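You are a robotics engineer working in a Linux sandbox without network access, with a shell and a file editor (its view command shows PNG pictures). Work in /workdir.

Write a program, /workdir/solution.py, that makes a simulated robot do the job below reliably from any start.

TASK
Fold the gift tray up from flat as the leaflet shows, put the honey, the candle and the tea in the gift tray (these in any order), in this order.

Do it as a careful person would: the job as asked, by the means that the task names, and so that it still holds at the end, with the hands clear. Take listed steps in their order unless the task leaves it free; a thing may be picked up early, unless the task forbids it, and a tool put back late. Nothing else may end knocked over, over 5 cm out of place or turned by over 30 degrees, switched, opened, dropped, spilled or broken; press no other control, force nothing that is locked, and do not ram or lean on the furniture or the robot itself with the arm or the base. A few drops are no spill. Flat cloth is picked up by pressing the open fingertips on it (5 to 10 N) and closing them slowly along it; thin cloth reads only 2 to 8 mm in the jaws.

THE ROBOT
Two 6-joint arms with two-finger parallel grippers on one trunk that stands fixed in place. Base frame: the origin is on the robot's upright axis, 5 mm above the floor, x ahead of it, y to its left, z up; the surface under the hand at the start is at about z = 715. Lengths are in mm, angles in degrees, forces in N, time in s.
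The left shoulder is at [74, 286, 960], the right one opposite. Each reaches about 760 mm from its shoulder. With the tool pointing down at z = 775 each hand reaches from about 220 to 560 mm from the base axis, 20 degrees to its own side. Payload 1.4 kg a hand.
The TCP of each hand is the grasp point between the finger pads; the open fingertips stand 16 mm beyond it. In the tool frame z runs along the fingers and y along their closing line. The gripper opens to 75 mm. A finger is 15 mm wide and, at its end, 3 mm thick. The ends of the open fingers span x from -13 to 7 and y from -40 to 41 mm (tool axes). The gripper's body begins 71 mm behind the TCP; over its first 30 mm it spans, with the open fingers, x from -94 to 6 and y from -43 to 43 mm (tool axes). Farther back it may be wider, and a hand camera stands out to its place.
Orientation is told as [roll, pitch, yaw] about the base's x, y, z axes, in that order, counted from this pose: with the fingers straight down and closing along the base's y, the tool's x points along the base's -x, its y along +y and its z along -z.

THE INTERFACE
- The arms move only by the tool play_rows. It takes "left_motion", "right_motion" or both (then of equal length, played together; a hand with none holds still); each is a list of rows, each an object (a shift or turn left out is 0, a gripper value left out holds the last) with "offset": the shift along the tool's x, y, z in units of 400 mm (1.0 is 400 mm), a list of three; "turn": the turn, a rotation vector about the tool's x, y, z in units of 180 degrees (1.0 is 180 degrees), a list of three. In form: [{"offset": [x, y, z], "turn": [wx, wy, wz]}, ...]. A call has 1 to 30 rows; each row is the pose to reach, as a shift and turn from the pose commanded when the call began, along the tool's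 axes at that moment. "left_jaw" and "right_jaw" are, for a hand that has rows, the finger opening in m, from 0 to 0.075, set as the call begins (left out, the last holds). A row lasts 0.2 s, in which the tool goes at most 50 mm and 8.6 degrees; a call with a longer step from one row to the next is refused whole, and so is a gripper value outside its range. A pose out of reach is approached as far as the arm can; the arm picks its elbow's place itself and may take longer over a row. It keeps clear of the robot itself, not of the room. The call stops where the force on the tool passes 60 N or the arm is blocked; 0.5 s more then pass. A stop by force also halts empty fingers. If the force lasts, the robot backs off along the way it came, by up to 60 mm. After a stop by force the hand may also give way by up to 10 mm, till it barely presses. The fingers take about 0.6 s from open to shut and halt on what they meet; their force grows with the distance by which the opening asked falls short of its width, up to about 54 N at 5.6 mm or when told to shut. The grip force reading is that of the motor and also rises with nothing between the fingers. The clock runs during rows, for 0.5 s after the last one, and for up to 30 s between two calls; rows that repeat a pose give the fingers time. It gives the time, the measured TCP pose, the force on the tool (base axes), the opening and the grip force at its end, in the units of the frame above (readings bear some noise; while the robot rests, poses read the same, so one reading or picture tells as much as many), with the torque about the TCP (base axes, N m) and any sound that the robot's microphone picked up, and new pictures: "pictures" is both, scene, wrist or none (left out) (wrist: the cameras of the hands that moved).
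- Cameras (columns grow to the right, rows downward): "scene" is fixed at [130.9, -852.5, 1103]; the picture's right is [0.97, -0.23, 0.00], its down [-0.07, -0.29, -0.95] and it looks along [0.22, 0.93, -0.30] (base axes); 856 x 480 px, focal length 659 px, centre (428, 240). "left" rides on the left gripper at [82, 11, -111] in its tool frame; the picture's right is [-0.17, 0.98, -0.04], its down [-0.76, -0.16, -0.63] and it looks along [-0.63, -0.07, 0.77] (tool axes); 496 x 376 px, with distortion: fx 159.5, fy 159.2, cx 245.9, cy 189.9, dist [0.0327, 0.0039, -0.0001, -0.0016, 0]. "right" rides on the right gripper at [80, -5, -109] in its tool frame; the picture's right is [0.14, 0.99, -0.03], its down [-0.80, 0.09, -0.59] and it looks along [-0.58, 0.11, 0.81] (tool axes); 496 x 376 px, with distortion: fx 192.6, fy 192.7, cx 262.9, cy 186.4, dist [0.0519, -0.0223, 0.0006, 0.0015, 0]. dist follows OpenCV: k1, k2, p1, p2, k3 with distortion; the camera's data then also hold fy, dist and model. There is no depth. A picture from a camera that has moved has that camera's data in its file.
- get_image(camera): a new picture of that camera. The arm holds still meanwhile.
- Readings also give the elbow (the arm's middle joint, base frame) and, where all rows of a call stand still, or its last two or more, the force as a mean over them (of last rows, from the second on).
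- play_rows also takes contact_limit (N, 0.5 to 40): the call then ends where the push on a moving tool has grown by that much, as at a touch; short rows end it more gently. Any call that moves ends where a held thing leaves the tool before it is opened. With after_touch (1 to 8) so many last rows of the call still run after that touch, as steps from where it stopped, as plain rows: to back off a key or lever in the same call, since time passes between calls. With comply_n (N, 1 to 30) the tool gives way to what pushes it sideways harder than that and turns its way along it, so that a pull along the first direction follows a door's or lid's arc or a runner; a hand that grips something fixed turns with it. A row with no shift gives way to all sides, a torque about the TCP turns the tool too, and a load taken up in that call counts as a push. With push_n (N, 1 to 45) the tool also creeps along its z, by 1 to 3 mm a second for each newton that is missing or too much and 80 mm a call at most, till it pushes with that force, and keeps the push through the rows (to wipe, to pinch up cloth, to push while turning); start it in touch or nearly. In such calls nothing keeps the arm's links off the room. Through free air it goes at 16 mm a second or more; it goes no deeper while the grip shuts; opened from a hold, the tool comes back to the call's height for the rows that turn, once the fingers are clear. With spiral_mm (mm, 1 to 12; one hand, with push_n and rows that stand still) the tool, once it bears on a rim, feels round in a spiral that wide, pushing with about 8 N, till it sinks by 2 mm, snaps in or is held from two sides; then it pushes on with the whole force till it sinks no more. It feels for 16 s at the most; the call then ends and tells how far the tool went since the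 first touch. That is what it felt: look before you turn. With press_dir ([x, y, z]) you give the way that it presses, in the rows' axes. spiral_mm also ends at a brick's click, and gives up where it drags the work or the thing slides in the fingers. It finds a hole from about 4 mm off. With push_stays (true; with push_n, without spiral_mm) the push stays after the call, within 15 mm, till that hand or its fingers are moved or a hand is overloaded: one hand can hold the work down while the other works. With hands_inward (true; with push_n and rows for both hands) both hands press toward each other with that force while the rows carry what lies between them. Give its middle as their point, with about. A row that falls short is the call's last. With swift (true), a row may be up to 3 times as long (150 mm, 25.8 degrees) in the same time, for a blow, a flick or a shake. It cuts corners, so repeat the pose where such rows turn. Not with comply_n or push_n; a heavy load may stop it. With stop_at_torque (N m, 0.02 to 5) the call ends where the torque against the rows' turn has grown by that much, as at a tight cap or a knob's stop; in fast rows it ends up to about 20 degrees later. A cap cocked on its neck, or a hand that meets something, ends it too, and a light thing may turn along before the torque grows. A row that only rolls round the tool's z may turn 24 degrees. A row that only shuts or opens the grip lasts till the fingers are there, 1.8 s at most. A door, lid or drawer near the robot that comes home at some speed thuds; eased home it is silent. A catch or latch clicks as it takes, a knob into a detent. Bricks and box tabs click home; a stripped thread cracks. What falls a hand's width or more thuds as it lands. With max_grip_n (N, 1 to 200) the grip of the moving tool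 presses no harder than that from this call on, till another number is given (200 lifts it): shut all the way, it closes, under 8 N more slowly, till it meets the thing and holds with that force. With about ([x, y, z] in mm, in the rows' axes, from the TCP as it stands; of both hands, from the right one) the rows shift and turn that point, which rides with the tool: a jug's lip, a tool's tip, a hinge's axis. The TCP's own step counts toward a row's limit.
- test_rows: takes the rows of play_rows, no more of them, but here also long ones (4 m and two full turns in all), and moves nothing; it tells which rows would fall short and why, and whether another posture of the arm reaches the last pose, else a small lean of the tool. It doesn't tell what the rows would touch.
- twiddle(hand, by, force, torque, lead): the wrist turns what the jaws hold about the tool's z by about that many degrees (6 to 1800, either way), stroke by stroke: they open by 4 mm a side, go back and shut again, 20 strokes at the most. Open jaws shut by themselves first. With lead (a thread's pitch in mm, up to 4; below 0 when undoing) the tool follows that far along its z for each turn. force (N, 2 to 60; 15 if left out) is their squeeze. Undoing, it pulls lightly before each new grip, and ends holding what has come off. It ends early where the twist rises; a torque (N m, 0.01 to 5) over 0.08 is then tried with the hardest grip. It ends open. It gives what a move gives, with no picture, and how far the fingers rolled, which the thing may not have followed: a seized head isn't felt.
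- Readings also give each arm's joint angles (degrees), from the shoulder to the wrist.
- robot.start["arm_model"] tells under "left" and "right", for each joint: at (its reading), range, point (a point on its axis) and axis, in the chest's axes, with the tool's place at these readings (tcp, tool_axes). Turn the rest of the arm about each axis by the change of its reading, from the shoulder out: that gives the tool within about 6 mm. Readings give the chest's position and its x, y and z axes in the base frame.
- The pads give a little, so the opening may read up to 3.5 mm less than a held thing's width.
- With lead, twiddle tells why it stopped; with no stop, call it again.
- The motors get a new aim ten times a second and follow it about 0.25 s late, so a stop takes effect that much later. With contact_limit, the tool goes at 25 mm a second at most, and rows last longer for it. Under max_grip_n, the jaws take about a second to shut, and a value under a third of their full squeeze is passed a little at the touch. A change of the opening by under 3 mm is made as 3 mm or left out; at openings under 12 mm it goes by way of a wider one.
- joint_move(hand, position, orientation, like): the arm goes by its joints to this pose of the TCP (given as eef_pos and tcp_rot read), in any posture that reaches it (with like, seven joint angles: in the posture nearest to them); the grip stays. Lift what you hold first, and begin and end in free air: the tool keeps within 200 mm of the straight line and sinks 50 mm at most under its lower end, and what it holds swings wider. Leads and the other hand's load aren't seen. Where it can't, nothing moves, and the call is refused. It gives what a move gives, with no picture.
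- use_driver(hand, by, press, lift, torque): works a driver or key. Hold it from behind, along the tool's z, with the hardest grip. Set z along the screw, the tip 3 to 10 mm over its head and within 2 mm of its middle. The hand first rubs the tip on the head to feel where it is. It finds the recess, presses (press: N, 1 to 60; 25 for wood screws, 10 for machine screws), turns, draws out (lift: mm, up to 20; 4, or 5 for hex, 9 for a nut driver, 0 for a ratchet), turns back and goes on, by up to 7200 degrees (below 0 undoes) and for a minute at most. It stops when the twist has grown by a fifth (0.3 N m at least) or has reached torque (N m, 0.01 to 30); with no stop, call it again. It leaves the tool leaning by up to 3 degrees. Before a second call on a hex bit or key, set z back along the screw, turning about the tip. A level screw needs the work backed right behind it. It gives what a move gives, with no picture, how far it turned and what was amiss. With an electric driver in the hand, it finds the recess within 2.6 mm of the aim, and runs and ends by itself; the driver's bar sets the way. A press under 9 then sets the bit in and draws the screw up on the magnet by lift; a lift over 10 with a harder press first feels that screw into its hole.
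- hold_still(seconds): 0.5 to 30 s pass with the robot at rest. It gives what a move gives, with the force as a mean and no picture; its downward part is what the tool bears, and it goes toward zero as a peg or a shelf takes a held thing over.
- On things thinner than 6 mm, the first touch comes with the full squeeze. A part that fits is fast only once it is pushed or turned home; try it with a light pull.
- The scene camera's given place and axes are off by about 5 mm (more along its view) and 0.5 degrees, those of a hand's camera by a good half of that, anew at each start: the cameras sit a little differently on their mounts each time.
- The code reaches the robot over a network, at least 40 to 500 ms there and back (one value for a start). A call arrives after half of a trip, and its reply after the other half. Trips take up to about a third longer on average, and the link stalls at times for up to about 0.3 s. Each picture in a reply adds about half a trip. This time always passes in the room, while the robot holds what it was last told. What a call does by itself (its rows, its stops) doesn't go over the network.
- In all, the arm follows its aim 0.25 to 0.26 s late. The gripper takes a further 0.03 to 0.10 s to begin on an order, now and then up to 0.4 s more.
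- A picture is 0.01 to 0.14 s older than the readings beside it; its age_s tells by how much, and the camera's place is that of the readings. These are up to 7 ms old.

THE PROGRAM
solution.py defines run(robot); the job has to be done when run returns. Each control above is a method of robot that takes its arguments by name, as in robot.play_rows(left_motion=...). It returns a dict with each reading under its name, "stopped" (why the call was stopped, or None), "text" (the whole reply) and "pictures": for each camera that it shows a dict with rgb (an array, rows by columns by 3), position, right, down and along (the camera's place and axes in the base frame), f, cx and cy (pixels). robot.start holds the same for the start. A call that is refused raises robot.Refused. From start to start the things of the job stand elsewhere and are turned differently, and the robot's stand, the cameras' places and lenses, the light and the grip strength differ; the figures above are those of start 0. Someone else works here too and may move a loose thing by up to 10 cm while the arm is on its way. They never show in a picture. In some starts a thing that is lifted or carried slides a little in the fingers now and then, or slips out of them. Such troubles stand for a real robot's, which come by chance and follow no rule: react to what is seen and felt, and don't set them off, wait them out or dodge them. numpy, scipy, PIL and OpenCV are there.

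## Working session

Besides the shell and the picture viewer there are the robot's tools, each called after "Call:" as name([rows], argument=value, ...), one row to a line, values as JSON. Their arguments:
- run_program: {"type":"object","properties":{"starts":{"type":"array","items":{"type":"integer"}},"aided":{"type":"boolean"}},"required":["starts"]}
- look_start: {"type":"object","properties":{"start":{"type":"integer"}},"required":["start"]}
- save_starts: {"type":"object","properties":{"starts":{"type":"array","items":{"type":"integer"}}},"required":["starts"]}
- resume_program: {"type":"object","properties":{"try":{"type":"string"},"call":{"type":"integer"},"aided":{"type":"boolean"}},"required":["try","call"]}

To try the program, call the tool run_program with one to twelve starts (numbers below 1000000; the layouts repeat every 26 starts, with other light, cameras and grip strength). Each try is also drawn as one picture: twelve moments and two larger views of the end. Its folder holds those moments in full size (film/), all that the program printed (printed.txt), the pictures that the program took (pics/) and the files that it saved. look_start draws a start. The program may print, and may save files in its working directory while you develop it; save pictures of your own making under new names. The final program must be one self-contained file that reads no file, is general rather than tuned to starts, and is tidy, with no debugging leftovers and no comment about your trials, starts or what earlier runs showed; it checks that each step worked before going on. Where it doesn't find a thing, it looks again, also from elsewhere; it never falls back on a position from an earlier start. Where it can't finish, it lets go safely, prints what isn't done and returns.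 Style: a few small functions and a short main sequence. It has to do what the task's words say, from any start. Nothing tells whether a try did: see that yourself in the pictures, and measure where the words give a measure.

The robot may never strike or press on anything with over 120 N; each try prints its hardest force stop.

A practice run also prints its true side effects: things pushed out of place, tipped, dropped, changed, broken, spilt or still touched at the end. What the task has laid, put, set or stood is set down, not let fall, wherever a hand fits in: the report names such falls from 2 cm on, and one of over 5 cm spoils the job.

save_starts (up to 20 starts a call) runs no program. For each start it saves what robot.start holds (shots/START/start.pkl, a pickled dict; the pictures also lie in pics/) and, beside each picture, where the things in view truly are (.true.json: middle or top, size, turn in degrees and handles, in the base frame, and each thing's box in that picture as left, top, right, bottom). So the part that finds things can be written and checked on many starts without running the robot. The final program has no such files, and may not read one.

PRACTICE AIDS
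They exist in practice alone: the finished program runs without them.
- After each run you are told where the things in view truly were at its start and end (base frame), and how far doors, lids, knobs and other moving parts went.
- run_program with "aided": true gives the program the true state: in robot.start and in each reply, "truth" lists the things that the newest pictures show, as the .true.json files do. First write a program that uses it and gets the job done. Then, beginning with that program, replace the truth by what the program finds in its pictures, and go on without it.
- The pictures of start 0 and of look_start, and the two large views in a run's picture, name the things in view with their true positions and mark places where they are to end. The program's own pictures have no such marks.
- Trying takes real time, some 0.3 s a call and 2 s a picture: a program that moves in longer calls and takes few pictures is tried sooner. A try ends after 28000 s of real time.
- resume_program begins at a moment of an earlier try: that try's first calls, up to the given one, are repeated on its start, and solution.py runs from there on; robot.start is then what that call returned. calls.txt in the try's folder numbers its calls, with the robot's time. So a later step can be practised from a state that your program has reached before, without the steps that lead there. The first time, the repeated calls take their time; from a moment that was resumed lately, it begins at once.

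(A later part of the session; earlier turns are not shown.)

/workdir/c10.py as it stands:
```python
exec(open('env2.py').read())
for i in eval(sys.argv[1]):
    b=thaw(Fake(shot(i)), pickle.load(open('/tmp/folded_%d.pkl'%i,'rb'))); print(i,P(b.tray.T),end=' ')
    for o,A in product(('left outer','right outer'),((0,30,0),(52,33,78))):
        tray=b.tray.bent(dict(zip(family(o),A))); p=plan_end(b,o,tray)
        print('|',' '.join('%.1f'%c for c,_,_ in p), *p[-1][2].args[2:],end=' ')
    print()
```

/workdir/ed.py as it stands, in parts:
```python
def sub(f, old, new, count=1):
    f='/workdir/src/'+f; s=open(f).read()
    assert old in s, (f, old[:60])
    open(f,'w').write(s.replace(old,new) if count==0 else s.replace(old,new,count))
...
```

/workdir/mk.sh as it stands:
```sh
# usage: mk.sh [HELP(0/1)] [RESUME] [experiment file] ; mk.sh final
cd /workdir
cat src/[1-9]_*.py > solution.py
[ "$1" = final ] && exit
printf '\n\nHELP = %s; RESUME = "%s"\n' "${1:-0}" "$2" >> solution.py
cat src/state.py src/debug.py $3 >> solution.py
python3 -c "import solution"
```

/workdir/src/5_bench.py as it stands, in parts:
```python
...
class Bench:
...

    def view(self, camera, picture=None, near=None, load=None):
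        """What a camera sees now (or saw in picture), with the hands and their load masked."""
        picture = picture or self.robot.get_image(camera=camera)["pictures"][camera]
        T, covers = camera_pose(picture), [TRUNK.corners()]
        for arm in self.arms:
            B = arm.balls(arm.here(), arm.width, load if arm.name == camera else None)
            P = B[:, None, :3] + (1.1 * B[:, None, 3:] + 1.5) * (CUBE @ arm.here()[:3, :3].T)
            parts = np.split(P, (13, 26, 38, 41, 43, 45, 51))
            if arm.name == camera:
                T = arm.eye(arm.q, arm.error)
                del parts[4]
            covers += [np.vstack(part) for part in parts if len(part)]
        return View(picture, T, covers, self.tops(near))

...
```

```bash
cd /workdir && grep -n "\.view(" src/*.py | grep -v "view(arm.name)" ; grep -n -A8 "def on_view" src/debug.py | cut -c1-200; awk 'length>120{print FILENAME": "FNR}' src/[1-9]*.py
```

```text
src/5_look.py:55:        view = bench.view(camera)
src/5_look.py:61:            bench.things["leaflet"] = find_leaflet([view, bench.view("scene")], bench.tray)
src/5_look.py:85:    views = [sight[2] for sight in sights] + [bench.view("scene")]
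src/5_look.py:120:    evidence = bench.tray_evidence(bench.view(arm.name, load=load))
src/8_pack.py:90:        refit(bench, bench.view(arm.name, near=bench.things[name]), name)
25:def on_view(r, x, b, camera, picture=None, near=None, load=None):
26-    p = b.robot.last['pictures'][camera]; cv2.imwrite('v%04d.png' % b.robot.n, np.ascontiguousarray(p['rgb'][..., ::-1]))
27-    RECORD.append(dict(n=b.robot.n, camera=camera, picture={k: v for k, v in p.items() if k != 'rgb'}, state=freeze(b), truth=dict(b.robot.truth), load=load and vars(load), by=[f.name for f in trac
28-def on_track(r, x, b, arm, worked=None, load=None):
29-    T = b.robot.truth; RECORD[-1]['worked'] = worked
30-    if not T: return print('#%d track' % b.robot.n, P(b.tray.T), ' '.join('%s=%d' % (short(n), a) for n, a in b.tray.angles.items() if a))
31-    print('#%d track' % b.robot.n, tray_report(b.tray, T)); t = true_tray(T); t.T = GAUGE @ t.T
32-    if HELP and (distance(t.T, b.tray.T) > 10 or max(abs(t.angles[n] - b.tray.angles[n]) for n in PANELS if 'top' not in n and 'inner' not in n) > 12): print('#%d BAD' % b.robot.n); b.tray = t
33-def on_survey(r, x, b):
```

```bash
cd /workdir && cat > /tmp/e.py <<'E'
from ed import *
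sub('5_bench.py','''    def view(self, camera, picture=None, near=None, load=None):
        """What a camera sees now (or saw in picture), with the hands and their load masked."""
        picture = picture or self.robot''','''    def view(self, camera, near=None, load=None):
        """What a camera sees now, with the hands and their load masked."""
        picture = self.robot''')
sub('debug.py','camera, picture=None, near','camera, near')
E
PYTHONPATH=. python3 /tmp/e.py; sh mk.sh 0; cp -r src src_bak_0230; python3 c10.py "range(0,26,2)"
```

```text
0 (381,25,0) | 0.9 0.1 0 35 | 0.7 0.2 0 28 24 39 | 0.8 0.8 20 28 | 0.8 0.5 0 28 24 39 
2 (388,-14,-2) | 0.6 0.7 -10 35 | 0.7 0.7 0 28 24 39 | 1.0 0.4 0 42 | 0.7 0.6 0 35 24 39 
4 (386,66,-1) | 1.0 1.0 0 42 | -0.4 1.0 -10 42 24 39 | 0.9 1.0 0 42 | 1.0 1.0 0 42 18 39 
6 (401,70,-1) | 1.0 1.0 0 42 | 0.7 0.8 0 42 24 39 | 1.0 0.1 0 42 | 1.0 0.7 0 35 18 39 
8 (364,68,3) | 0.9 1.0 0 35 | 0.7 0.4 0 35 24 39 | 0.6 0.4 20 28 | 0.8 -0.2 0 28 24 39 
10 (377,29,-1) | 0.9 1.0 0 42 | 0.7 0.8 0 42 24 39 | 0.7 0.6 20 42 | -0.4 -0.3 10 42 24 39 
12 (381,18,-1) | 0.9 1.0 0 42 | 0.6 0.9 0 42 24 39 | 1.0 -0.9 0 42 | 1.0 -0.7 -10 42 24 39 
14 (387,-31,1) | 0.8 0.3 -20 28 | -0.4 -0.3 -10 42 24 39 | 0.9 1.0 0 42 | 0.7 0.8 0 42 24 39 
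16 (382,-23,-1) | 0.8 0.3 10 35 | 0.8 0.3 0 28 24 39 | 1.0 1.0 0 42 | 0.7 0.8 0 42 24 39 
18 (395,-126,-3) | 0.4 0.2 -10 42 | 0.7 0.0 -10 42 18 39 | 0.8 0.4 -10 42 | 0.5 0.3 -10 42 24 39 
20 (389,-23,3) | 1.0 1.0 0 42 | 0.8 0.9 0 42 24 39 | 0.9 1.0 0 42 | 0.7 0.9 0 42 24 39 
22 (384,-4,-2) | 1.0 1.0 0 42 | 0.7 0.9 0 42 24 39 | 1.0 0.8 0 42 | 0.8 0.9 0 42 24 39 
24 (429,-48,-1) | 0.7 0.9 0 42 | -0.2 0.9 -10 35 24 39 | 1.0 0.3 0 42 | 0.7 0.4 0 35 24 39 
```

Call:
run_program(starts=[43,52,53,54,55,56,57,58,59,60], aided=true)

```text
start 43: the program ran to its end; ended at 1207 s after 650 calls; force stops 0; side effects: none; picture: runs/122_start43/film.png
truly, at the start (base frame, mm): gift tray middle [377.0, 188.0, 724.0], turned -54.0 degrees; honey middle [223.0, 453.0, 752.0], turned 21.0 degrees; gift tray inside top [380.0, 190.0, 726.0], turned -54.0 degrees; candle middle [595.0, -94.0, 757.0], turned -149.0 degrees; tea middle [495.0, -114.0, 762.0], turned 68.0 degrees; gift tray left outer wall middle [300.0, 292.0, 724.0], turned to 0.0 degrees (shut 90.0, open 0.0); gift tray left wall top middle [282.0, 317.0, 724.0], turned to 0.0 degrees (shut 90.0, open 0.0); gift tray left front ear middle [226.0, 238.0, 724.0], turned to 0.0 degrees (shut 90.0, open 0.0); gift tray left inner wall middle [265.0, 340.0, 724.0], turned to 0.0 degrees (shut 90.0, open 0.0); gift tray front wall middle [302.0, 133.0, 724.0], turned to 0.0 degrees (shut 90.0, open 0.0); gift tray left back ear middle [374.0, 346.0, 724.0], turned to 0.0 degrees (shut 90.0, open 0.0); gift tray back wall middle [452.0, 243.0, 724.0], turned to 0.0 degrees (shut 90.0, open 0.0); gift tray right outer wall middle [454.0, 83.0, 724.0], turned to 0.0 degrees (shut 90.0,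 open 0.0); leaflet middle [609.0, 229.0, 843.0], turned -63.0 degrees; gift tray right front ear middle [379.0, 29.0, 724.0], turned to 0.0 degrees (shut 90.0, open 0.0); gift tray right back ear middle [527.0, 137.0, 724.0], turned to 0.0 degrees (shut 90.0, open 0.0)
truly, at the end (base frame, mm): gift tray middle [362.0, 108.0, 724.0], turned -97.0 degrees; honey middle [399.0, 123.0, 755.0], turned -76.0 degrees; candle middle [356.0, 177.0, 760.0], turned -91.0 degrees; tea middle [352.0, 65.0, 755.0], turned -126.0 degrees; gift tray left wall top middle [375.0, 207.0, 777.0], turned to 91.8 degrees (shut 90.0, open 0.0); gift tray left outer wall middle [375.0, 210.0, 751.0], turned to 89.5 degrees (shut 90.0, open 0.0); gift tray left inner wall middle [374.0, 203.0, 751.0], turned to 87.5 degrees (shut 90.0, open 0.0); gift tray front wall middle [296.0, 116.0, 751.0], turned to 89.4 degrees (shut 90.0, open 0.0); gift tray back wall middle [428.0, 99.0, 751.0], turned to 89.4 degrees (shut 90.0, open 0.0); leaflet middle [609.0, 229.0, 843.0], turned -63.0 degrees; gift tray right wall top middle [349.0, 8.0, 777.0], turned to 89.9 degrees (shut 90.0, open 0.0); gift tray right inner wall middle [350.0, 12.0, 751.0], turned to 89.4 degrees (shut 90.0, open 0.0); gift tray right outer wall middle [349.0, 5.0, 751.0], turned to 89.5 degrees (shut 90.0, open 0.0)
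truly, parts that move: gift tray left outer wall turns from 90 (shut) to 0 (open) degrees: 0 at the start, 0 to 90.5 on the way, 89.5 at the end; gift tray left wall top turns from 90 (shut) to 0 (open) degrees: 0 at the start, 0 to 99.7 on the way, 91.8 at the end; gift tray left front ear turns from 90 (shut) to 0 (open) degrees: 0 at the start, -53.5 to 154.4 on the way, 89.6 at the end; gift tray left inner wall turns from 90 (shut) to 0 (open) degrees: 0 at the start, -1.2 to 119.9 on the way, 87.5 at the end; gift tray front wall turns from 90 (shut) to 0 (open) degrees: 0 at the start, 0 to 153.5 on the way, 89.4 at the end; gift tray left back ear turns from 90 (shut) to 0 (open) degrees: 0 at the start, -47.5 to 151.8 on the way, 89.6 at the end; gift tray back wall turns from 90 (shut) to 0 (open) degrees: 0 at the start, 0 to 151.6 on the way, 89.4 at the end; gift tray right outer wall turns from 90 (shut) to 0 (open) degrees: 0 at the start, 0 to 90.5 on the way, 89.5 at the end
Trying again to put all three items in the tray: the candle needs another hold
Done: the tray is folded and the honey, the candle and the tea stand in it.
END calls 650 time 1206.5 cpu 132

start 52: the program ran to its end; ended at 1279 s after 642 calls; force stops 0; side effects: none; picture: runs/122_start52/film.png
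truly, at the start (base frame, mm): gift tray middle [276.0, -35.0, 717.0], turned -84.0 degrees; honey middle [377.0, 306.0, 744.0], turned 10.0 degrees; gift tray inside top [280.0, -34.0, 718.0], turned -84.0 degrees; candle middle [443.0, -270.0, 750.0], turned 9.0 degrees; tea middle [383.0, -327.0, 751.0], turned 41.0 degrees; gift tray left back ear middle [355.0, 103.0, 717.0], turned to 0.0 degrees (shut 90.0, open 0.0); gift tray left outer wall middle [263.0, 95.0, 717.0], turned to 0.0 degrees (shut 90.0, open 0.0); gift tray left wall top middle [260.0, 124.0, 717.0], turned to 0.0 degrees (shut 90.0, open 0.0); gift tray back wall middle [369.0, -25.0, 717.0], turned to 0.0 degrees (shut 90.0, open 0.0); gift tray left inner wall middle [257.0, 154.0, 717.0], turned to 0.0 degrees (shut 90.0, open 0.0); gift tray right inner wall middle [295.0, -223.0, 717.0], turned to 0.0 degrees (shut 90.0, open 0.0); gift tray right wall top middle [292.0, -194.0, 717.0], turned to 0.0 degrees (shut 90.0, open 0.0); gift tray right outer wall middle [289.0, -164.0, 717.0], turned to 0.0 degrees (shut 90.0, open 0.0); gift tray left front ear middle [172.0, 85.0, 717.0], turned to 0.0 degrees (shut 90.0, open 0.0); gift tray right back ear middle [381.0, -154.0, 717.0], turned to 0.0 degrees (shut 90.0, open 0.0); leaflet middle [567.0, 114.0, 835.0], turned -77.0 degrees
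truly, at the end (base frame, mm): gift tray middle [360.0, -21.0, 717.0], turned -91.0 degrees; honey middle [333.0, 34.0, 747.0], turned -70.0 degrees; gift tray inside top [364.0, -21.0, 718.0], turned -91.0 degrees; candle middle [329.0, -78.0, 753.0], turned 23.0 degrees; tea middle [382.0, -22.0, 754.0], turned -30.0 degrees; gift tray right wall top middle [358.0, -121.0, 770.0], turned to 89.8 degrees (shut 90.0, open 0.0); gift tray right front ear middle [321.0, -120.0, 742.0], turned to 89.6 degrees (shut 90.0, open 0.0); gift tray right outer wall middle [358.0, -124.0, 743.0], turned to 89.5 degrees (shut 90.0, open 0.0); gift tray right inner wall middle [358.0, -117.0, 744.0], turned to 89.5 degrees (shut 90.0, open 0.0); gift tray left wall top middle [361.0, 80.0, 770.0], turned to 89.3 degrees (shut 90.0, open 0.0); gift tray left outer wall middle [361.0, 83.0, 743.0], turned to 89.5 degrees (shut 90.0, open 0.0); gift tray left inner wall middle [361.0, 76.0, 744.0], turned to 89.9 degrees (shut 90.0, open 0.0); leaflet middle [567.0, 114.0, 835.0], turned -77.0 degrees; gift tray front wall middle [293.0, -20.0, 743.0], turned to 89.8 degrees (shut 90.0, open 0.0); gift tray back wall middle [426.0, -22.0, 743.0], turned to 89.4 degrees (shut 90.0, open 0.0)
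truly, parts that move: gift tray left back ear turns from 90 (shut) to 0 (open) degrees: 0 at the start, -32.8 to 148.7 on the way, 89.6 at the end; gift tray left outer wall turns from 90 (shut) to 0 (open) degrees: 0 at the start, 0 to 90.6 on the way, 89.5 at the end; gift tray left wall top turns from 90 (shut) to 0 (open) degrees: 0 at the start, 0 to 99.5 on the way, 89.3 at the end; gift tray back wall turns from 90 (shut) to 0 (open) degrees: 0 at the start, 0 to 148 on the way, 89.4 at the end; gift tray left inner wall turns from 90 (shut) to 0 (open) degrees: 0 at the start, 0 to 119.3 on the way, 89.9 at the end; gift tray right inner wall turns from 90 (shut) to 0 (open) degrees: 0 at the start, -0.4 to 119.5 on the way, 89.5 at the end; gift tray right wall top turns from 90 (shut) to 0 (open) degrees: 0 at the start, 0 to 99.8 on the way, 89.8 at the end; gift tray right outer wall turns from 90 (shut) to 0 (open) degrees: 0 at the start, 0 to 90.5 on the way, 89.5 at the end
Done: the tray is folded and the honey, the candle and the tea stand in it.
END calls 642 time 1278.8 cpu 87

start 53: the program ran to its end; ended at 1220 s after 687 calls; force stops 0; side effects: none; picture: runs/122_start53/film.png
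truly, at the start (base frame, mm): gift tray middle [331.0, 6.0, 728.0], turned -126.0 degrees; honey middle [536.0, 274.0, 757.0], turned 123.0 degrees; gift tray inside top [334.0, 3.0, 729.0], turned -126.0 degrees; candle middle [203.0, -351.0, 762.0], turned 82.0 degrees; tea middle [441.0, -353.0, 762.0], turned 138.0 degrees; gift tray front wall middle [256.0, 61.0, 728.0], turned to 0.0 degrees (shut 90.0, open 0.0); gift tray left front ear middle [333.0, 164.0, 728.0], turned to 0.0 degrees (shut 90.0, open 0.0); gift tray left outer wall middle [408.0, 110.0, 728.0], turned to 0.0 degrees (shut 90.0, open 0.0); gift tray left wall top middle [425.0, 134.0, 728.0], turned to 0.0 degrees (shut 90.0, open 0.0); gift tray left inner wall middle [443.0, 158.0, 728.0], turned to 0.0 degrees (shut 90.0, open 0.0); gift tray right back ear middle [328.0, -153.0, 728.0], turned to 0.0 degrees (shut 90.0, open 0.0); gift tray right wall top middle [236.0, -123.0, 728.0], turned to 0.0 degrees (shut 90.0, open 0.0); gift tray right inner wall middle [219.0, -147.0, 728.0], turned to 0.0 degrees (shut 90.0, open 0.0); gift tray right outer wall middle [254.0, -99.0, 728.0], turned to 0.0 degrees (shut 90.0, open 0.0); gift tray back wall middle [406.0, -50.0, 728.0], turned to 0.0 degrees (shut 90.0, open 0.0); gift tray left back ear middle [481.0, 56.0, 728.0], turned to 0.0 degrees (shut 90.0, open 0.0)
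truly, at the end (base frame, mm): gift tray middle [371.0, -8.0, 728.0], turned -94.0 degrees; honey middle [340.0, -66.0, 760.0], turned -31.0 degrees; gift tray inside top [375.0, -8.0, 729.0], turned -94.0 degrees; candle middle [346.0, 47.0, 765.0], turned -5.0 degrees; tea middle [391.0, -11.0, 765.0], turned 177.0 degrees; gift tray left wall top middle [377.0, 92.0, 780.0], turned to 93.6 degrees (shut 90.0, open 0.0); gift tray right wall top middle [365.0, -108.0, 780.0], turned to 93.5 degrees (shut 90.0, open 0.0); gift tray left front ear middle [340.0, 94.0, 753.0], turned to 89.6 degrees (shut 90.0, open 0.0); gift tray left outer wall middle [377.0, 95.0, 754.0], turned to 89.5 degrees (shut 90.0, open 0.0); gift tray right front ear middle [328.0, -106.0, 753.0], turned to 89.6 degrees (shut 90.0, open 0.0); gift tray right outer wall middle [365.0, -111.0, 754.0], turned to 89.5 degrees (shut 90.0, open 0.0); gift tray left inner wall middle [377.0, 88.0, 754.0], turned to 85.6 degrees (shut 90.0, open 0.0); gift tray right inner wall middle [365.0, -104.0, 754.0], turned to 85.7 degrees (shut 90.0, open 0.0); gift tray front wall middle [304.0, -4.0, 754.0], turned to 89.4 degrees (shut 90.0, open 0.0); gift tray back wall middle [438.0, -12.0, 754.0], turned to 89.4 degrees (shut 90.0, open 0.0)
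truly, parts that move: gift tray front wall turns from 90 (shut) to 0 (open) degrees: 0 at the start, 0 to 146.6 on the way, 89.4 at the end; gift tray left front ear turns from 90 (shut) to 0 (open) degrees: 0 at the start, -27.9 to 152.8 on the way, 89.6 at the end; gift tray left outer wall turns from 90 (shut) to 0 (open) degrees: 0 at the start, 0 to 90.5 on the way, 89.5 at the end; gift tray left wall top turns from 90 (shut) to 0 (open) degrees: 0 at the start, 0 to 99.3 on the way, 93.6 at the end; gift tray left inner wall turns from 90 (shut) to 0 (open) degrees: 0 at the start, 0 to 110 on the way, 85.6 at the end; gift tray right back ear turns from 90 (shut) to 0 (open) degrees: 0 at the start, -27.9 to 145.1 on the way, 89.6 at the end; gift tray right wall top turns from 90 (shut) to 0 (open) degrees: 0 at the start, -0.5 to 99.8 on the way, 93.5 at the end; gift tray right inner wall turns from 90 (shut) to 0 (open) degrees: 0 at the start, -0.4 to 109.3 on the way, 85.7 at the end
Done: the tray is folded and the honey, the candle and the tea stand in it.
END calls 687 time 1220.0 cpu 75

start 54: the program ran to its end; ended at 1206 s after 630 calls; force stops 0; side effects: none; picture: runs/122_start54/film.png
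truly, at the start (base frame, mm): gift tray middle [343.0, -14.0, 728.0], turned -92.0 degrees; honey middle [445.0, 285.0, 755.0], turned 118.0 degrees; gift tray inside top [347.0, -14.0, 729.0], turned -92.0 degrees; candle middle [506.0, -313.0, 760.0], turned -24.0 degrees; tea middle [322.0, -303.0, 766.0], turned -93.0 degrees; gift tray left front ear middle [255.0, 118.0, 728.0], turned to 0.0 degrees (shut 90.0, open 0.0); gift tray front wall middle [250.0, -11.0, 728.0], turned to 0.0 degrees (shut 90.0, open 0.0); gift tray left outer wall middle [347.0, 116.0, 728.0], turned to 0.0 degrees (shut 90.0, open 0.0); gift tray left wall top middle [347.0, 146.0, 728.0], turned to 0.0 degrees (shut 90.0, open 0.0); gift tray left inner wall middle [348.0, 175.0, 728.0], turned to 0.0 degrees (shut 90.0, open 0.0); gift tray left back ear middle [438.0, 113.0, 728.0], turned to 0.0 degrees (shut 90.0, open 0.0); gift tray back wall middle [436.0, -17.0, 728.0], turned to 0.0 degrees (shut 90.0, open 0.0); gift tray right inner wall middle [338.0, -203.0, 728.0], turned to 0.0 degrees (shut 90.0, open 0.0); gift tray right wall top middle [339.0, -174.0, 728.0], turned to 0.0 degrees (shut 90.0, open 0.0); gift tray right front ear middle [248.0, -141.0, 728.0], turned to 0.0 degrees (shut 90.0, open 0.0); gift tray right outer wall middle [339.0, -144.0, 728.0], turned to 0.0 degrees (shut 90.0, open 0.0)
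truly, at the end (base frame, mm): gift tray middle [364.0, -14.0, 728.0], turned -91.0 degrees; honey middle [340.0, 41.0, 758.0], turned 57.0 degrees; gift tray inside top [368.0, -14.0, 729.0], turned -91.0 degrees; candle middle [341.0, -66.0, 763.0], turned 80.0 degrees; tea middle [387.0, -14.0, 769.0], turned -136.0 degrees; gift tray right wall top middle [362.0, -114.0, 781.0], turned to 91.0 degrees (shut 90.0, open 0.0); gift tray left wall top middle [366.0, 86.0, 781.0], turned to 90.6 degrees (shut 90.0, open 0.0); gift tray right front ear middle [325.0, -113.0, 753.0], turned to 89.6 degrees (shut 90.0, open 0.0); gift tray right outer wall middle [362.0, -117.0, 754.0], turned to 89.5 degrees (shut 90.0, open 0.0); gift tray left front ear middle [329.0, 87.0, 753.0], turned to 89.6 degrees (shut 90.0, open 0.0); gift tray right inner wall middle [362.0, -110.0, 755.0], turned to 88.3 degrees (shut 90.0, open 0.0); gift tray left outer wall middle [366.0, 90.0, 754.0], turned to 89.5 degrees (shut 90.0, open 0.0); gift tray left inner wall middle [366.0, 82.0, 755.0], turned to 88.6 degrees (shut 90.0, open 0.0); gift tray front wall middle [298.0, -13.0, 754.0], turned to 89.4 degrees (shut 90.0, open 0.0); gift tray back wall middle [431.0, -15.0, 754.0], turned to 89.4 degrees (shut 90.0, open 0.0)
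truly, parts that move: gift tray left front ear turns from 90 (shut) to 0 (open) degrees: 0 at the start, -66 to 151.7 on the way, 89.6 at the end; gift tray front wall turns from 90 (shut) to 0 (open) degrees: 0 at the start, 0 to 157 on the way, 89.4 at the end; gift tray left outer wall turns from 90 (shut) to 0 (open) degrees: 0 at the start, 0 to 90.5 on the way, 89.5 at the end; gift tray left wall top turns from 90 (shut) to 0 (open) degrees: 0 at the start, 0 to 99.7 on the way, 90.6 at the end; gift tray left inner wall turns from 90 (shut) to 0 (open) degrees: 0 at the start, -1.2 to 119.1 on the way, 88.6 at the end; gift tray left back ear turns from 90 (shut) to 0 (open) degrees: 0 at the start, -58.7 to 149.9 on the way, 89.6 at the end; gift tray back wall turns from 90 (shut) to 0 (open) degrees: 0 at the start, 0 to 154.8 on the way, 89.4 at the end; gift tray right inner wall turns from 90 (shut) to 0 (open) degrees: 0 at the start, -0.1 to 119.6 on the way, 88.3 at the end
Done: the tray is folded and the honey, the candle and the tea stand in it.
END calls 630 time 1205.9 cpu 78

start 55: the program ran to its end; ended at 1261 s after 675 calls; force stops 0; side effects: none; picture: runs/122_start55/film.png
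truly, at the start (base frame, mm): gift tray middle [402.0, 81.0, 723.0], turned -91.0 degrees; honey middle [306.0, 378.0, 752.0], turned 153.0 degrees; gift tray inside top [406.0, 81.0, 724.0], turned -91.0 degrees; candle middle [257.0, -238.0, 755.0], turned 4.0 degrees; tea middle [458.0, -184.0, 761.0], turned -30.0 degrees; gift tray right inner wall middle [400.0, -108.0, 723.0], turned to 0.0 degrees (shut 90.0, open 0.0); gift tray right wall top middle [400.0, -79.0, 723.0], turned to 0.0 degrees (shut 90.0, open 0.0); gift tray right outer wall middle [401.0, -49.0, 723.0], turned to 0.0 degrees (shut 90.0, open 0.0); gift tray right front ear middle [309.0, -47.0, 723.0], turned to 0.0 degrees (shut 90.0, open 0.0); gift tray front wall middle [309.0, 83.0, 723.0], turned to 0.0 degrees (shut 90.0, open 0.0); gift tray left front ear middle [312.0, 212.0, 723.0], turned to 0.0 degrees (shut 90.0, open 0.0); gift tray right back ear middle [492.0, -49.0, 723.0], turned to 0.0 degrees (shut 90.0, open 0.0); gift tray left outer wall middle [404.0, 211.0, 723.0], turned to 0.0 degrees (shut 90.0, open 0.0); gift tray left wall top middle [405.0, 241.0, 723.0], turned to 0.0 degrees (shut 90.0, open 0.0); gift tray left inner wall middle [405.0, 271.0, 723.0], turned to 0.0 degrees (shut 90.0, open 0.0); gift tray back wall middle [496.0, 80.0, 723.0], turned to 0.0 degrees (shut 90.0, open 0.0)
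truly, at the end (base frame, mm): gift tray middle [393.0, 118.0, 723.0], turned -88.0 degrees; honey middle [363.0, 173.0, 755.0], turned 146.0 degrees; gift tray inside top [397.0, 119.0, 724.0], turned -88.0 degrees; candle middle [369.0, 62.0, 758.0], turned 12.0 degrees; tea middle [412.0, 117.0, 764.0], turned 32.0 degrees; gift tray left wall top middle [389.0, 219.0, 775.0], turned to 93.6 degrees (shut 90.0, open 0.0); gift tray left outer wall middle [388.0, 222.0, 749.0], turned to 89.5 degrees (shut 90.0, open 0.0); gift tray left inner wall middle [389.0, 215.0, 749.0], turned to 85.6 degrees (shut 90.0, open 0.0); gift tray front wall middle [326.0, 116.0, 749.0], turned to 89.7 degrees (shut 90.0, open 0.0); gift tray back wall middle [460.0, 121.0, 749.0], turned to 89.4 degrees (shut 90.0, open 0.0); gift tray right wall top middle [397.0, 18.0, 776.0], turned to 89.0 degrees (shut 90.0, open 0.0); gift tray right front ear middle [360.0, 17.0, 748.0], turned to 89.6 degrees (shut 90.0, open 0.0); gift tray right inner wall middle [397.0, 22.0, 750.0], turned to 90.2 degrees (shut 90.0, open 0.0); gift tray right outer wall middle [397.0, 15.0, 749.0], turned to 89.5 degrees (shut 90.0, open 0.0)
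truly, parts that move: gift tray right inner wall turns from 90 (shut) to 0 (open) degrees: 0 at the start, -0.2 to 117.2 on the way, 90.2 at the end; gift tray right wall top turns from 90 (shut) to 0 (open) degrees: 0 at the start, 0 to 100 on the way, 89 at the end; gift tray right outer wall turns from 90 (shut) to 0 (open) degrees: 0 at the start, -0.1 to 90.5 on the way, 89.5 at the end; gift tray right front ear turns from 90 (shut) to 0 (open) degrees: 0 at the start, -54.4 to 153.4 on the way, 89.6 at the end; gift tray front wall turns from 90 (shut) to 0 (open) degrees: 0 at the start, 0 to 153.5 on the way, 89.7 at the end; gift tray left front ear turns from 90 (shut) to 0 (open) degrees: 0 at the start, -52 to 152.6 on the way, 89.6 at the end; gift tray right back ear turns from 90 (shut) to 0 (open) degrees: 0 at the start, -18.8 to 154.1 on the way, 89.6 at the end; gift tray left outer wall turns from 90 (shut) to 0 (open) degrees: 0 at the start, 0 to 90.5 on the way, 89.5 at the end
Trying again to close both ends: there is no room for the hands
Done: the tray is folded and the honey, the candle and the tea stand in it.
END calls 675 time 1260.4 cpu 151

start 56: the program ran to its end; ended at 1224 s after 668 calls; force stops 0; side effects: none; picture: runs/122_start56/film.png
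truly, at the start (base frame, mm): gift tray middle [386.0, 105.0, 720.0], turned -104.0 degrees; honey middle [508.0, 396.0, 747.0], turned -128.0 degrees; gift tray inside top [390.0, 105.0, 721.0], turned -104.0 degrees; candle middle [419.0, -276.0, 755.0], turned 114.0 degrees; tea middle [304.0, -288.0, 757.0], turned -163.0 degrees; gift tray right inner wall middle [342.0, -78.0, 720.0], turned to 0.0 degrees (shut 90.0, open 0.0); gift tray right wall top middle [348.0, -50.0, 720.0], turned to 0.0 degrees (shut 90.0, open 0.0); gift tray right outer wall middle [355.0, -21.0, 720.0], turned to 0.0 degrees (shut 90.0, open 0.0); gift tray right front ear middle [266.0, 1.0, 720.0], turned to 0.0 degrees (shut 90.0, open 0.0); gift tray right back ear middle [445.0, -42.0, 720.0], turned to 0.0 degrees (shut 90.0, open 0.0); gift tray front wall middle [295.0, 127.0, 720.0], turned to 0.0 degrees (shut 90.0, open 0.0); gift tray back wall middle [476.0, 84.0, 720.0], turned to 0.0 degrees (shut 90.0, open 0.0); gift tray left front ear middle [327.0, 253.0, 720.0], turned to 0.0 degrees (shut 90.0, open 0.0); gift tray left outer wall middle [416.0, 232.0, 720.0], turned to 0.0 degrees (shut 90.0, open 0.0); gift tray left wall top middle [423.0, 261.0, 720.0], turned to 0.0 degrees (shut 90.0, open 0.0); gift tray left inner wall middle [430.0, 289.0, 720.0], turned to 0.0 degrees (shut 90.0, open 0.0)
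truly, at the end (base frame, mm): gift tray middle [380.0, 73.0, 720.0], turned -95.0 degrees; honey middle [360.0, 130.0, 750.0], turned 46.0 degrees; gift tray inside top [384.0, 73.0, 721.0], turned -95.0 degrees; candle middle [346.0, 17.0, 758.0], turned 153.0 degrees; tea middle [397.0, 65.0, 760.0], turned 130.0 degrees; gift tray left wall top middle [389.0, 173.0, 773.0], turned to 93.6 degrees (shut 90.0, open 0.0); gift tray left front ear middle [352.0, 176.0, 745.0], turned to 89.6 degrees (shut 90.0, open 0.0); gift tray left outer wall middle [390.0, 176.0, 747.0], turned to 89.5 degrees (shut 90.0, open 0.0); gift tray left inner wall middle [389.0, 169.0, 746.0], turned to 85.6 degrees (shut 90.0, open 0.0); gift tray front wall middle [314.0, 79.0, 747.0], turned to 89.4 degrees (shut 90.0, open 0.0); gift tray right wall top middle [371.0, -27.0, 773.0], turned to 88.6 degrees (shut 90.0, open 0.0); gift tray right outer wall middle [371.0, -30.0, 747.0], turned to 89.5 degrees (shut 90.0, open 0.0); gift tray right front ear middle [334.0, -23.0, 745.0], turned to 89.6 degrees (shut 90.0, open 0.0); gift tray back wall middle [447.0, 67.0, 747.0], turned to 89.4 degrees (shut 90.0, open 0.0); gift tray right inner wall middle [372.0, -23.0, 747.0], turned to 90.6 degrees (shut 90.0, open 0.0)
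truly, parts that move: gift tray right inner wall turns from 90 (shut) to 0 (open) degrees: 0 at the start, -1.1 to 119.6 on the way, 90.6 at the end; gift tray right wall top turns from 90 (shut) to 0 (open) degrees: 0 at the start, 0 to 99.9 on the way, 88.6 at the end; gift tray right outer wall turns from 90 (shut) to 0 (open) degrees: 0 at the start, 0 to 90.5 on the way, 89.5 at the end; gift tray right front ear turns from 90 (shut) to 0 (open) degrees: 0 at the start, -52.5 to 152.5 on the way, 89.6 at the end; gift tray right back ear turns from 90 (shut) to 0 (open) degrees: 0 at the start, -27.9 to 151.6 on the way, 89.6 at the end; gift tray front wall turns from 90 (shut) to 0 (open) degrees: 0 at the start, 0 to 152.9 on the way, 89.4 at the end; gift tray back wall turns from 90 (shut) to 0 (open) degrees: 0 at the start, 0 to 146.4 on the way, 89.4 at the end; gift tray left front ear turns from 90 (shut) to 0 (open) degrees: 0 at the start, -52.5 to 153 on the way, 89.6 at the end
Trying again to fold the front wall: stopped in row 5 (left hand): the arm was blocked; the commanded pose is now the measured one
Done: the tray is folded and the honey, the candle and the tea stand in it.
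END calls 668 time 1223.5 cpu 65

start 57: the program ran to its end; ended at 1197 s after 674 calls; force stops 0; side effects: none; picture: runs/122_start57/film.png
truly, at the start (base frame, mm): gift tray middle [424.0, 81.0, 730.0], turned -99.0 degrees; honey middle [263.0, 358.0, 758.0], turned -105.0 degrees; gift tray inside top [428.0, 81.0, 732.0], turned -99.0 degrees; candle middle [543.0, -198.0, 765.0], turned 66.0 degrees; tea middle [596.0, -87.0, 766.0], turned -71.0 degrees; gift tray left front ear middle [353.0, 223.0, 730.0], turned to 0.0 degrees (shut 90.0, open 0.0); gift tray left outer wall middle [444.0, 210.0, 730.0], turned to 0.0 degrees (shut 90.0, open 0.0); gift tray front wall middle [332.0, 96.0, 730.0], turned to 0.0 degrees (shut 90.0, open 0.0); gift tray left wall top middle [449.0, 239.0, 730.0], turned to 0.0 degrees (shut 90.0, open 0.0); gift tray left inner wall middle [453.0, 268.0, 730.0], turned to 0.0 degrees (shut 90.0, open 0.0); gift tray left back ear middle [535.0, 196.0, 730.0], turned to 0.0 degrees (shut 90.0, open 0.0); gift tray back wall middle [517.0, 67.0, 730.0], turned to 0.0 degrees (shut 90.0, open 0.0); gift tray right front ear middle [314.0, -33.0, 730.0], turned to 0.0 degrees (shut 90.0, open 0.0); gift tray right outer wall middle [405.0, -47.0, 730.0], turned to 0.0 degrees (shut 90.0, open 0.0); leaflet middle [670.0, 219.0, 848.0], turned -84.0 degrees; gift tray right wall top middle [400.0, -77.0, 730.0], turned to 0.0 degrees (shut 90.0, open 0.0)
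truly, at the end (base frame, mm): gift tray middle [364.0, 34.0, 730.0], turned -87.0 degrees; honey middle [338.0, 87.0, 761.0], turned -77.0 degrees; gift tray inside top [368.0, 34.0, 731.0], turned -87.0 degrees; candle middle [385.0, 34.0, 768.0], turned -51.0 degrees; tea middle [341.0, -22.0, 769.0], turned -43.0 degrees; gift tray left wall top middle [359.0, 134.0, 783.0], turned to 93.6 degrees (shut 90.0, open 0.0); gift tray left outer wall middle [359.0, 137.0, 757.0], turned to 89.5 degrees (shut 90.0, open 0.0); gift tray left inner wall middle [359.0, 130.0, 757.0], turned to 85.7 degrees (shut 90.0, open 0.0); gift tray right wall top middle [369.0, -66.0, 783.0], turned to 92.0 degrees (shut 90.0, open 0.0); gift tray right front ear middle [332.0, -68.0, 756.0], turned to 89.6 degrees (shut 90.0, open 0.0); gift tray right outer wall middle [369.0, -70.0, 757.0], turned to 89.5 degrees (shut 90.0, open 0.0); gift tray right inner wall middle [369.0, -62.0, 757.0], turned to 87.2 degrees (shut 90.0, open 0.0); gift tray front wall middle [298.0, 31.0, 757.0], turned to 89.4 degrees (shut 90.0, open 0.0); gift tray back wall middle [431.0, 37.0, 757.0], turned to 89.4 degrees (shut 90.0, open 0.0); leaflet middle [670.0, 219.0, 848.0], turned -84.0 degrees
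truly, parts that move: gift tray left front ear turns from 90 (shut) to 0 (open) degrees: 0 at the start, -50.3 to 153.1 on the way, 89.6 at the end; gift tray left outer wall turns from 90 (shut) to 0 (open) degrees: 0 at the start, 0 to 90.6 on the way, 89.5 at the end; gift tray front wall turns from 90 (shut) to 0 (open) degrees: 0 at the start, 0 to 152.3 on the way, 89.4 at the end; gift tray left wall top turns from 90 (shut) to 0 (open) degrees: 0 at the start, 0 to 99.4 on the way, 93.6 at the end; gift tray left inner wall turns from 90 (shut) to 0 (open) degrees: 0 at the start, -0.2 to 112.5 on the way, 85.7 at the end; gift tray left back ear turns from 90 (shut) to 0 (open) degrees: 0 at the start, -61.4 to 146.9 on the way, 89.6 at the end; gift tray back wall turns from 90 (shut) to 0 (open) degrees: 0 at the start, 0 to 155.6 on the way, 89.4 at the end; gift tray right front ear turns from 90 (shut) to 0 (open) degrees: 0 at the start, -50.3 to 152.7 on the way, 89.6 at the end
Trying again to put all three items in the tray: stopped in row 6 (right hand): the held thing left the tool; the commanded pose is now the measured o
Done: the tray is folded and the honey, the candle and the tea stand in it.
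END calls 674 time 1197.2 cpu 74

start 58: the program ran to its end; ended at 1180 s after 665 calls; force stops 0; side effects: none; picture: runs/122_start58/film.png
truly, at the start (base frame, mm): gift tray middle [446.0, 70.0, 720.0], turned -91.0 degrees; honey middle [424.0, 406.0, 748.0], turned -130.0 degrees; gift tray inside top [450.0, 70.0, 722.0], turned -91.0 degrees; candle middle [554.0, -163.0, 751.0], turned 62.0 degrees; tea middle [404.0, -247.0, 758.0], turned -100.0 degrees; gift tray right inner wall middle [443.0, -119.0, 720.0], turned to 0.0 degrees (shut 90.0, open 0.0); gift tray right front ear middle [352.0, -58.0, 720.0], turned to 0.0 degrees (shut 90.0, open 0.0); gift tray right wall top middle [444.0, -90.0, 720.0], turned to 0.0 degrees (shut 90.0, open 0.0); gift tray left front ear middle [356.0, 200.0, 720.0], turned to 0.0 degrees (shut 90.0, open 0.0); gift tray right outer wall middle [444.0, -60.0, 720.0], turned to 0.0 degrees (shut 90.0, open 0.0); gift tray left outer wall middle [448.0, 200.0, 720.0], turned to 0.0 degrees (shut 90.0, open 0.0); gift tray left wall top middle [448.0, 230.0, 720.0], turned to 0.0 degrees (shut 90.0, open 0.0); gift tray left inner wall middle [448.0, 259.0, 720.0], turned to 0.0 degrees (shut 90.0, open 0.0); gift tray front wall middle [353.0, 71.0, 720.0], turned to 0.0 degrees (shut 90.0, open 0.0); gift tray right back ear middle [536.0, -61.0, 720.0], turned to 0.0 degrees (shut 90.0, open 0.0); gift tray left back ear middle [539.0, 198.0, 720.0], turned to 0.0 degrees (shut 90.0, open 0.0)
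truly, at the end (base frame, mm): gift tray middle [420.0, 69.0, 720.0], turned -88.0 degrees; honey middle [394.0, 120.0, 751.0], turned 102.0 degrees; gift tray inside top [424.0, 70.0, 722.0], turned -88.0 degrees; candle middle [398.0, 14.0, 754.0], turned -160.0 degrees; tea middle [441.0, 57.0, 761.0], turned -133.0 degrees; gift tray left wall top middle [416.0, 170.0, 773.0], turned to 93.6 degrees (shut 90.0, open 0.0); gift tray left outer wall middle [416.0, 173.0, 747.0], turned to 89.5 degrees (shut 90.0, open 0.0); gift tray left inner wall middle [416.0, 166.0, 747.0], turned to 85.7 degrees (shut 90.0, open 0.0); gift tray front wall middle [353.0, 67.0, 747.0], turned to 89.4 degrees (shut 90.0, open 0.0); gift tray right wall top middle [423.0, -31.0, 773.0], turned to 90.3 degrees (shut 90.0, open 0.0); gift tray right front ear middle [386.0, -32.0, 746.0], turned to 89.6 degrees (shut 90.0, open 0.0); gift tray back wall middle [486.0, 72.0, 747.0], turned to 89.4 degrees (shut 90.0, open 0.0); gift tray right outer wall middle [423.0, -34.0, 747.0], turned to 89.5 degrees (shut 90.0, open 0.0); gift tray right inner wall middle [423.0, -27.0, 747.0], turned to 88.9 degrees (shut 90.0, open 0.0)
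truly, parts that move: gift tray right inner wall turns from 90 (shut) to 0 (open) degrees: 0 at the start, 0 to 109.7 on the way, 88.9 at the end; gift tray right front ear turns from 90 (shut) to 0 (open) degrees: 0 at the start, -24.3 to 153.6 on the way, 89.6 at the end; gift tray right wall top turns from 90 (shut) to 0 (open) degrees: 0 at the start, 0 to 99.8 on the way, 90.3 at the end; gift tray left front ear turns from 90 (shut) to 0 (open) degrees: 0 at the start, -24.3 to 151 on the way, 89.6 at the end; gift tray right outer wall turns from 90 (shut) to 0 (open) degrees: 0 at the start, 0 to 90.5 on the way, 89.5 at the end; gift tray left outer wall turns from 90 (shut) to 0 (open) degrees: 0 at the start, 0 to 90.6 on the way, 89.5 at the end; gift tray left wall top turns from 90 (shut) to 0 (open) degrees: 0 at the start, 0 to 99.5 on the way, 93.6 at the end; gift tray left inner wall turns from 90 (shut) to 0 (open) degrees: 0 at the start, -0.1 to 112.3 on the way, 85.7 at the end
Trying again to put all three items in the tray: the candle needs another hold
Done: the tray is folded and the honey, the candle and the tea stand in it.
END calls 665 time 1179.5 cpu 102

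start 59: the program ran to its end; ended at 1479 s after 689 calls; force stops 0; side effects: none; picture: runs/122_start59/film.png
truly, at the start (base frame, mm): gift tray middle [457.0, 69.0, 728.0], turned -84.0 degrees; honey middle [421.0, 461.0, 755.0], turned -155.0 degrees; gift tray inside top [461.0, 69.0, 729.0], turned -84.0 degrees; candle middle [599.0, -89.0, 759.0], turned -139.0 degrees; tea middle [526.0, -249.0, 763.0], turned 121.0 degrees; gift tray left front ear middle [353.0, 189.0, 728.0], turned to 0.0 degrees (shut 90.0, open 0.0); gift tray right front ear middle [379.0, -69.0, 728.0], turned to 0.0 degrees (shut 90.0, open 0.0); gift tray front wall middle [365.0, 60.0, 728.0], turned to 0.0 degrees (shut 90.0, open 0.0); gift tray left outer wall middle [445.0, 198.0, 728.0], turned to 0.0 degrees (shut 90.0, open 0.0); gift tray right wall top middle [473.0, -90.0, 728.0], turned to 0.0 degrees (shut 90.0, open 0.0); gift tray right outer wall middle [470.0, -60.0, 728.0], turned to 0.0 degrees (shut 90.0, open 0.0); gift tray left wall top middle [442.0, 228.0, 728.0], turned to 0.0 degrees (shut 90.0, open 0.0); gift tray right inner wall middle [476.0, -119.0, 728.0], turned to 0.0 degrees (shut 90.0, open 0.0); gift tray left inner wall middle [439.0, 257.0, 728.0], turned to 0.0 degrees (shut 90.0, open 0.0); gift tray left back ear middle [536.0, 207.0, 728.0], turned to 0.0 degrees (shut 90.0, open 0.0); gift tray right back ear middle [561.0, -51.0, 728.0], turned to 0.0 degrees (shut 90.0, open 0.0)
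truly, at the end (base frame, mm): gift tray middle [426.0, 104.0, 728.0], turned -78.0 degrees; honey middle [413.0, 38.0, 758.0], turned 20.0 degrees; gift tray inside top [430.0, 105.0, 729.0], turned -78.0 degrees; candle middle [445.0, 107.0, 762.0], turned -172.0 degrees; tea middle [390.0, 148.0, 766.0], turned -168.0 degrees; gift tray left wall top middle [405.0, 202.0, 781.0], turned to 89.3 degrees (shut 90.0, open 0.0); gift tray left outer wall middle [405.0, 205.0, 754.0], turned to 89.5 degrees (shut 90.0, open 0.0); gift tray left inner wall middle [406.0, 198.0, 755.0], turned to 89.9 degrees (shut 90.0, open 0.0); gift tray front wall middle [361.0, 90.0, 754.0], turned to 89.8 degrees (shut 90.0, open 0.0); gift tray back wall middle [491.0, 118.0, 754.0], turned to 89.4 degrees (shut 90.0, open 0.0); gift tray right wall top middle [447.0, 6.0, 781.0], turned to 90.7 degrees (shut 90.0, open 0.0); gift tray right front ear middle [410.0, -2.0, 753.0], turned to 89.6 degrees (shut 90.0, open 0.0); gift tray right inner wall middle [446.0, 10.0, 754.0], turned to 88.6 degrees (shut 90.0, open 0.0); gift tray right outer wall middle [447.0, 3.0, 754.0], turned to 89.5 degrees (shut 90.0, open 0.0)
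truly, parts that move: gift tray left front ear turns from 90 (shut) to 0 (open) degrees: 0 at the start, -61 to 156.3 on the way, 89.6 at the end; gift tray right front ear turns from 90 (shut) to 0 (open) degrees: 0 at the start, -61 to 151.5 on the way, 89.6 at the end; gift tray front wall turns from 90 (shut) to 0 (open) degrees: 0 at the start, 0 to 155.5 on the way, 89.8 at the end; gift tray left outer wall turns from 90 (shut) to 0 (open) degrees: 0 at the start, 0 to 90.5 on the way, 89.5 at the end; gift tray right wall top turns from 90 (shut) to 0 (open) degrees: 0 at the start, 0 to 100.1 on the way, 90.7 at the end; gift tray right outer wall turns from 90 (shut) to 0 (open) degrees: 0 at the start, 0 to 90.5 on the way, 89.5 at the end; gift tray left wall top turns from 90 (shut) to 0 (open) degrees: 0 at the start, 0 to 99.9 on the way, 89.3 at the end; gift tray right inner wall turns from 90 (shut) to 0 (open) degrees: 0 at the start, 0 to 120 on the way, 88.6 at the end
Done: the tray is folded and the honey, the candle and the tea stand in it.
END calls 689 time 1478.4 cpu 81

start 60: the program ran to its end; ended at 1698 s after 878 calls; force stops 0; side effects: none; picture: runs/122_start60/film.png
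truly, at the start (base frame, mm): gift tray middle [349.0, 48.0, 730.0], turned -75.0 degrees; honey middle [212.0, 399.0, 757.0], turned 148.0 degrees; gift tray inside top [353.0, 49.0, 732.0], turned -75.0 degrees; candle middle [439.0, -204.0, 765.0], turned 155.0 degrees; tea middle [292.0, -273.0, 767.0], turned -142.0 degrees; gift tray left outer wall middle [315.0, 174.0, 730.0], turned to 0.0 degrees (shut 90.0, open 0.0); gift tray left front ear middle [226.0, 150.0, 730.0], turned to 0.0 degrees (shut 90.0, open 0.0); gift tray left wall top middle [307.0, 203.0, 730.0], turned to 0.0 degrees (shut 90.0, open 0.0); gift tray right front ear middle [294.0, -100.0, 730.0], turned to 0.0 degrees (shut 90.0, open 0.0); gift tray left inner wall middle [300.0, 231.0, 730.0], turned to 0.0 degrees (shut 90.0, open 0.0); gift tray front wall middle [259.0, 24.0, 730.0], turned to 0.0 degrees (shut 90.0, open 0.0); gift tray left back ear middle [404.0, 197.0, 730.0], turned to 0.0 degrees (shut 90.0, open 0.0); gift tray right outer wall middle [382.0, -77.0, 730.0], turned to 0.0 degrees (shut 90.0, open 0.0); gift tray right wall top middle [390.0, -106.0, 730.0], turned to 0.0 degrees (shut 90.0, open 0.0); gift tray back wall middle [439.0, 73.0, 730.0], turned to 0.0 degrees (shut 90.0, open 0.0); gift tray right inner wall middle [398.0, -134.0, 730.0], turned to 0.0 degrees (shut 90.0, open 0.0)
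truly, at the end (base frame, mm): gift tray middle [372.0, 5.0, 730.0], turned -87.0 degrees; honey middle [352.0, -49.0, 759.0], turned 159.0 degrees; gift tray inside top [376.0, 5.0, 732.0], turned -87.0 degrees; candle middle [343.0, 55.0, 767.0], turned 6.0 degrees; tea middle [392.0, 3.0, 769.0], turned 139.0 degrees; gift tray right wall top middle [378.0, -95.0, 783.0], turned to 93.6 degrees (shut 90.0, open 0.0); gift tray right outer wall middle [378.0, -98.0, 757.0], turned to 89.5 degrees (shut 90.0, open 0.0); gift tray left wall top middle [366.0, 105.0, 783.0], turned to 92.1 degrees (shut 90.0, open 0.0); leaflet middle [545.0, 268.0, 849.0], turned -63.0 degrees; gift tray right inner wall middle [378.0, -91.0, 757.0], turned to 85.6 degrees (shut 90.0, open 0.0); gift tray left outer wall middle [366.0, 108.0, 757.0], turned to 89.5 degrees (shut 90.0, open 0.0); gift tray left inner wall middle [367.0, 101.0, 757.0], turned to 87.1 degrees (shut 90.0, open 0.0); gift tray front wall middle [306.0, 1.0, 757.0], turned to 89.8 degrees (shut 90.0, open 0.0); gift tray back wall middle [439.0, 9.0, 757.0], turned to 89.4 degrees (shut 90.0, open 0.0)
truly, parts that move: gift tray left outer wall turns from 90 (shut) to 0 (open) degrees: 0 at the start, 0 to 90.8 on the way, 89.5 at the end; gift tray left front ear turns from 90 (shut) to 0 (open) degrees: 0 at the start, -14.2 to 149.6 on the way, 89.6 at the end; gift tray left wall top turns from 90 (shut) to 0 (open) degrees: 0 at the start, -0.4 to 99.2 on the way, 92.1 at the end; gift tray right front ear turns from 90 (shut) to 0 (open) degrees: 0 at the start, -14.2 to 154.5 on the way, 89.6 at the end; gift tray left inner wall turns from 90 (shut) to 0 (open) degrees: 0 at the start, -0.5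 to 111.4 on the way, 87.1 at the end; gift tray front wall turns from 90 (shut) to 0 (open) degrees: 0 at the start, 0 to 141.4 on the way, 89.8 at the end; gift tray left back ear turns from 90 (shut) to 0 (open) degrees: 0 at the start, -23.3 to 144.3 on the way, 89.6 at the end; gift tray right outer wall turns from 90 (shut) to 0 (open) degrees: 0 at the start, 0 to 90.5 on the way, 89.5 at the end
Done: the tray is folded and the honey, the candle and the tea stand in it.
END calls 878 time 1697.6 cpu 104
```

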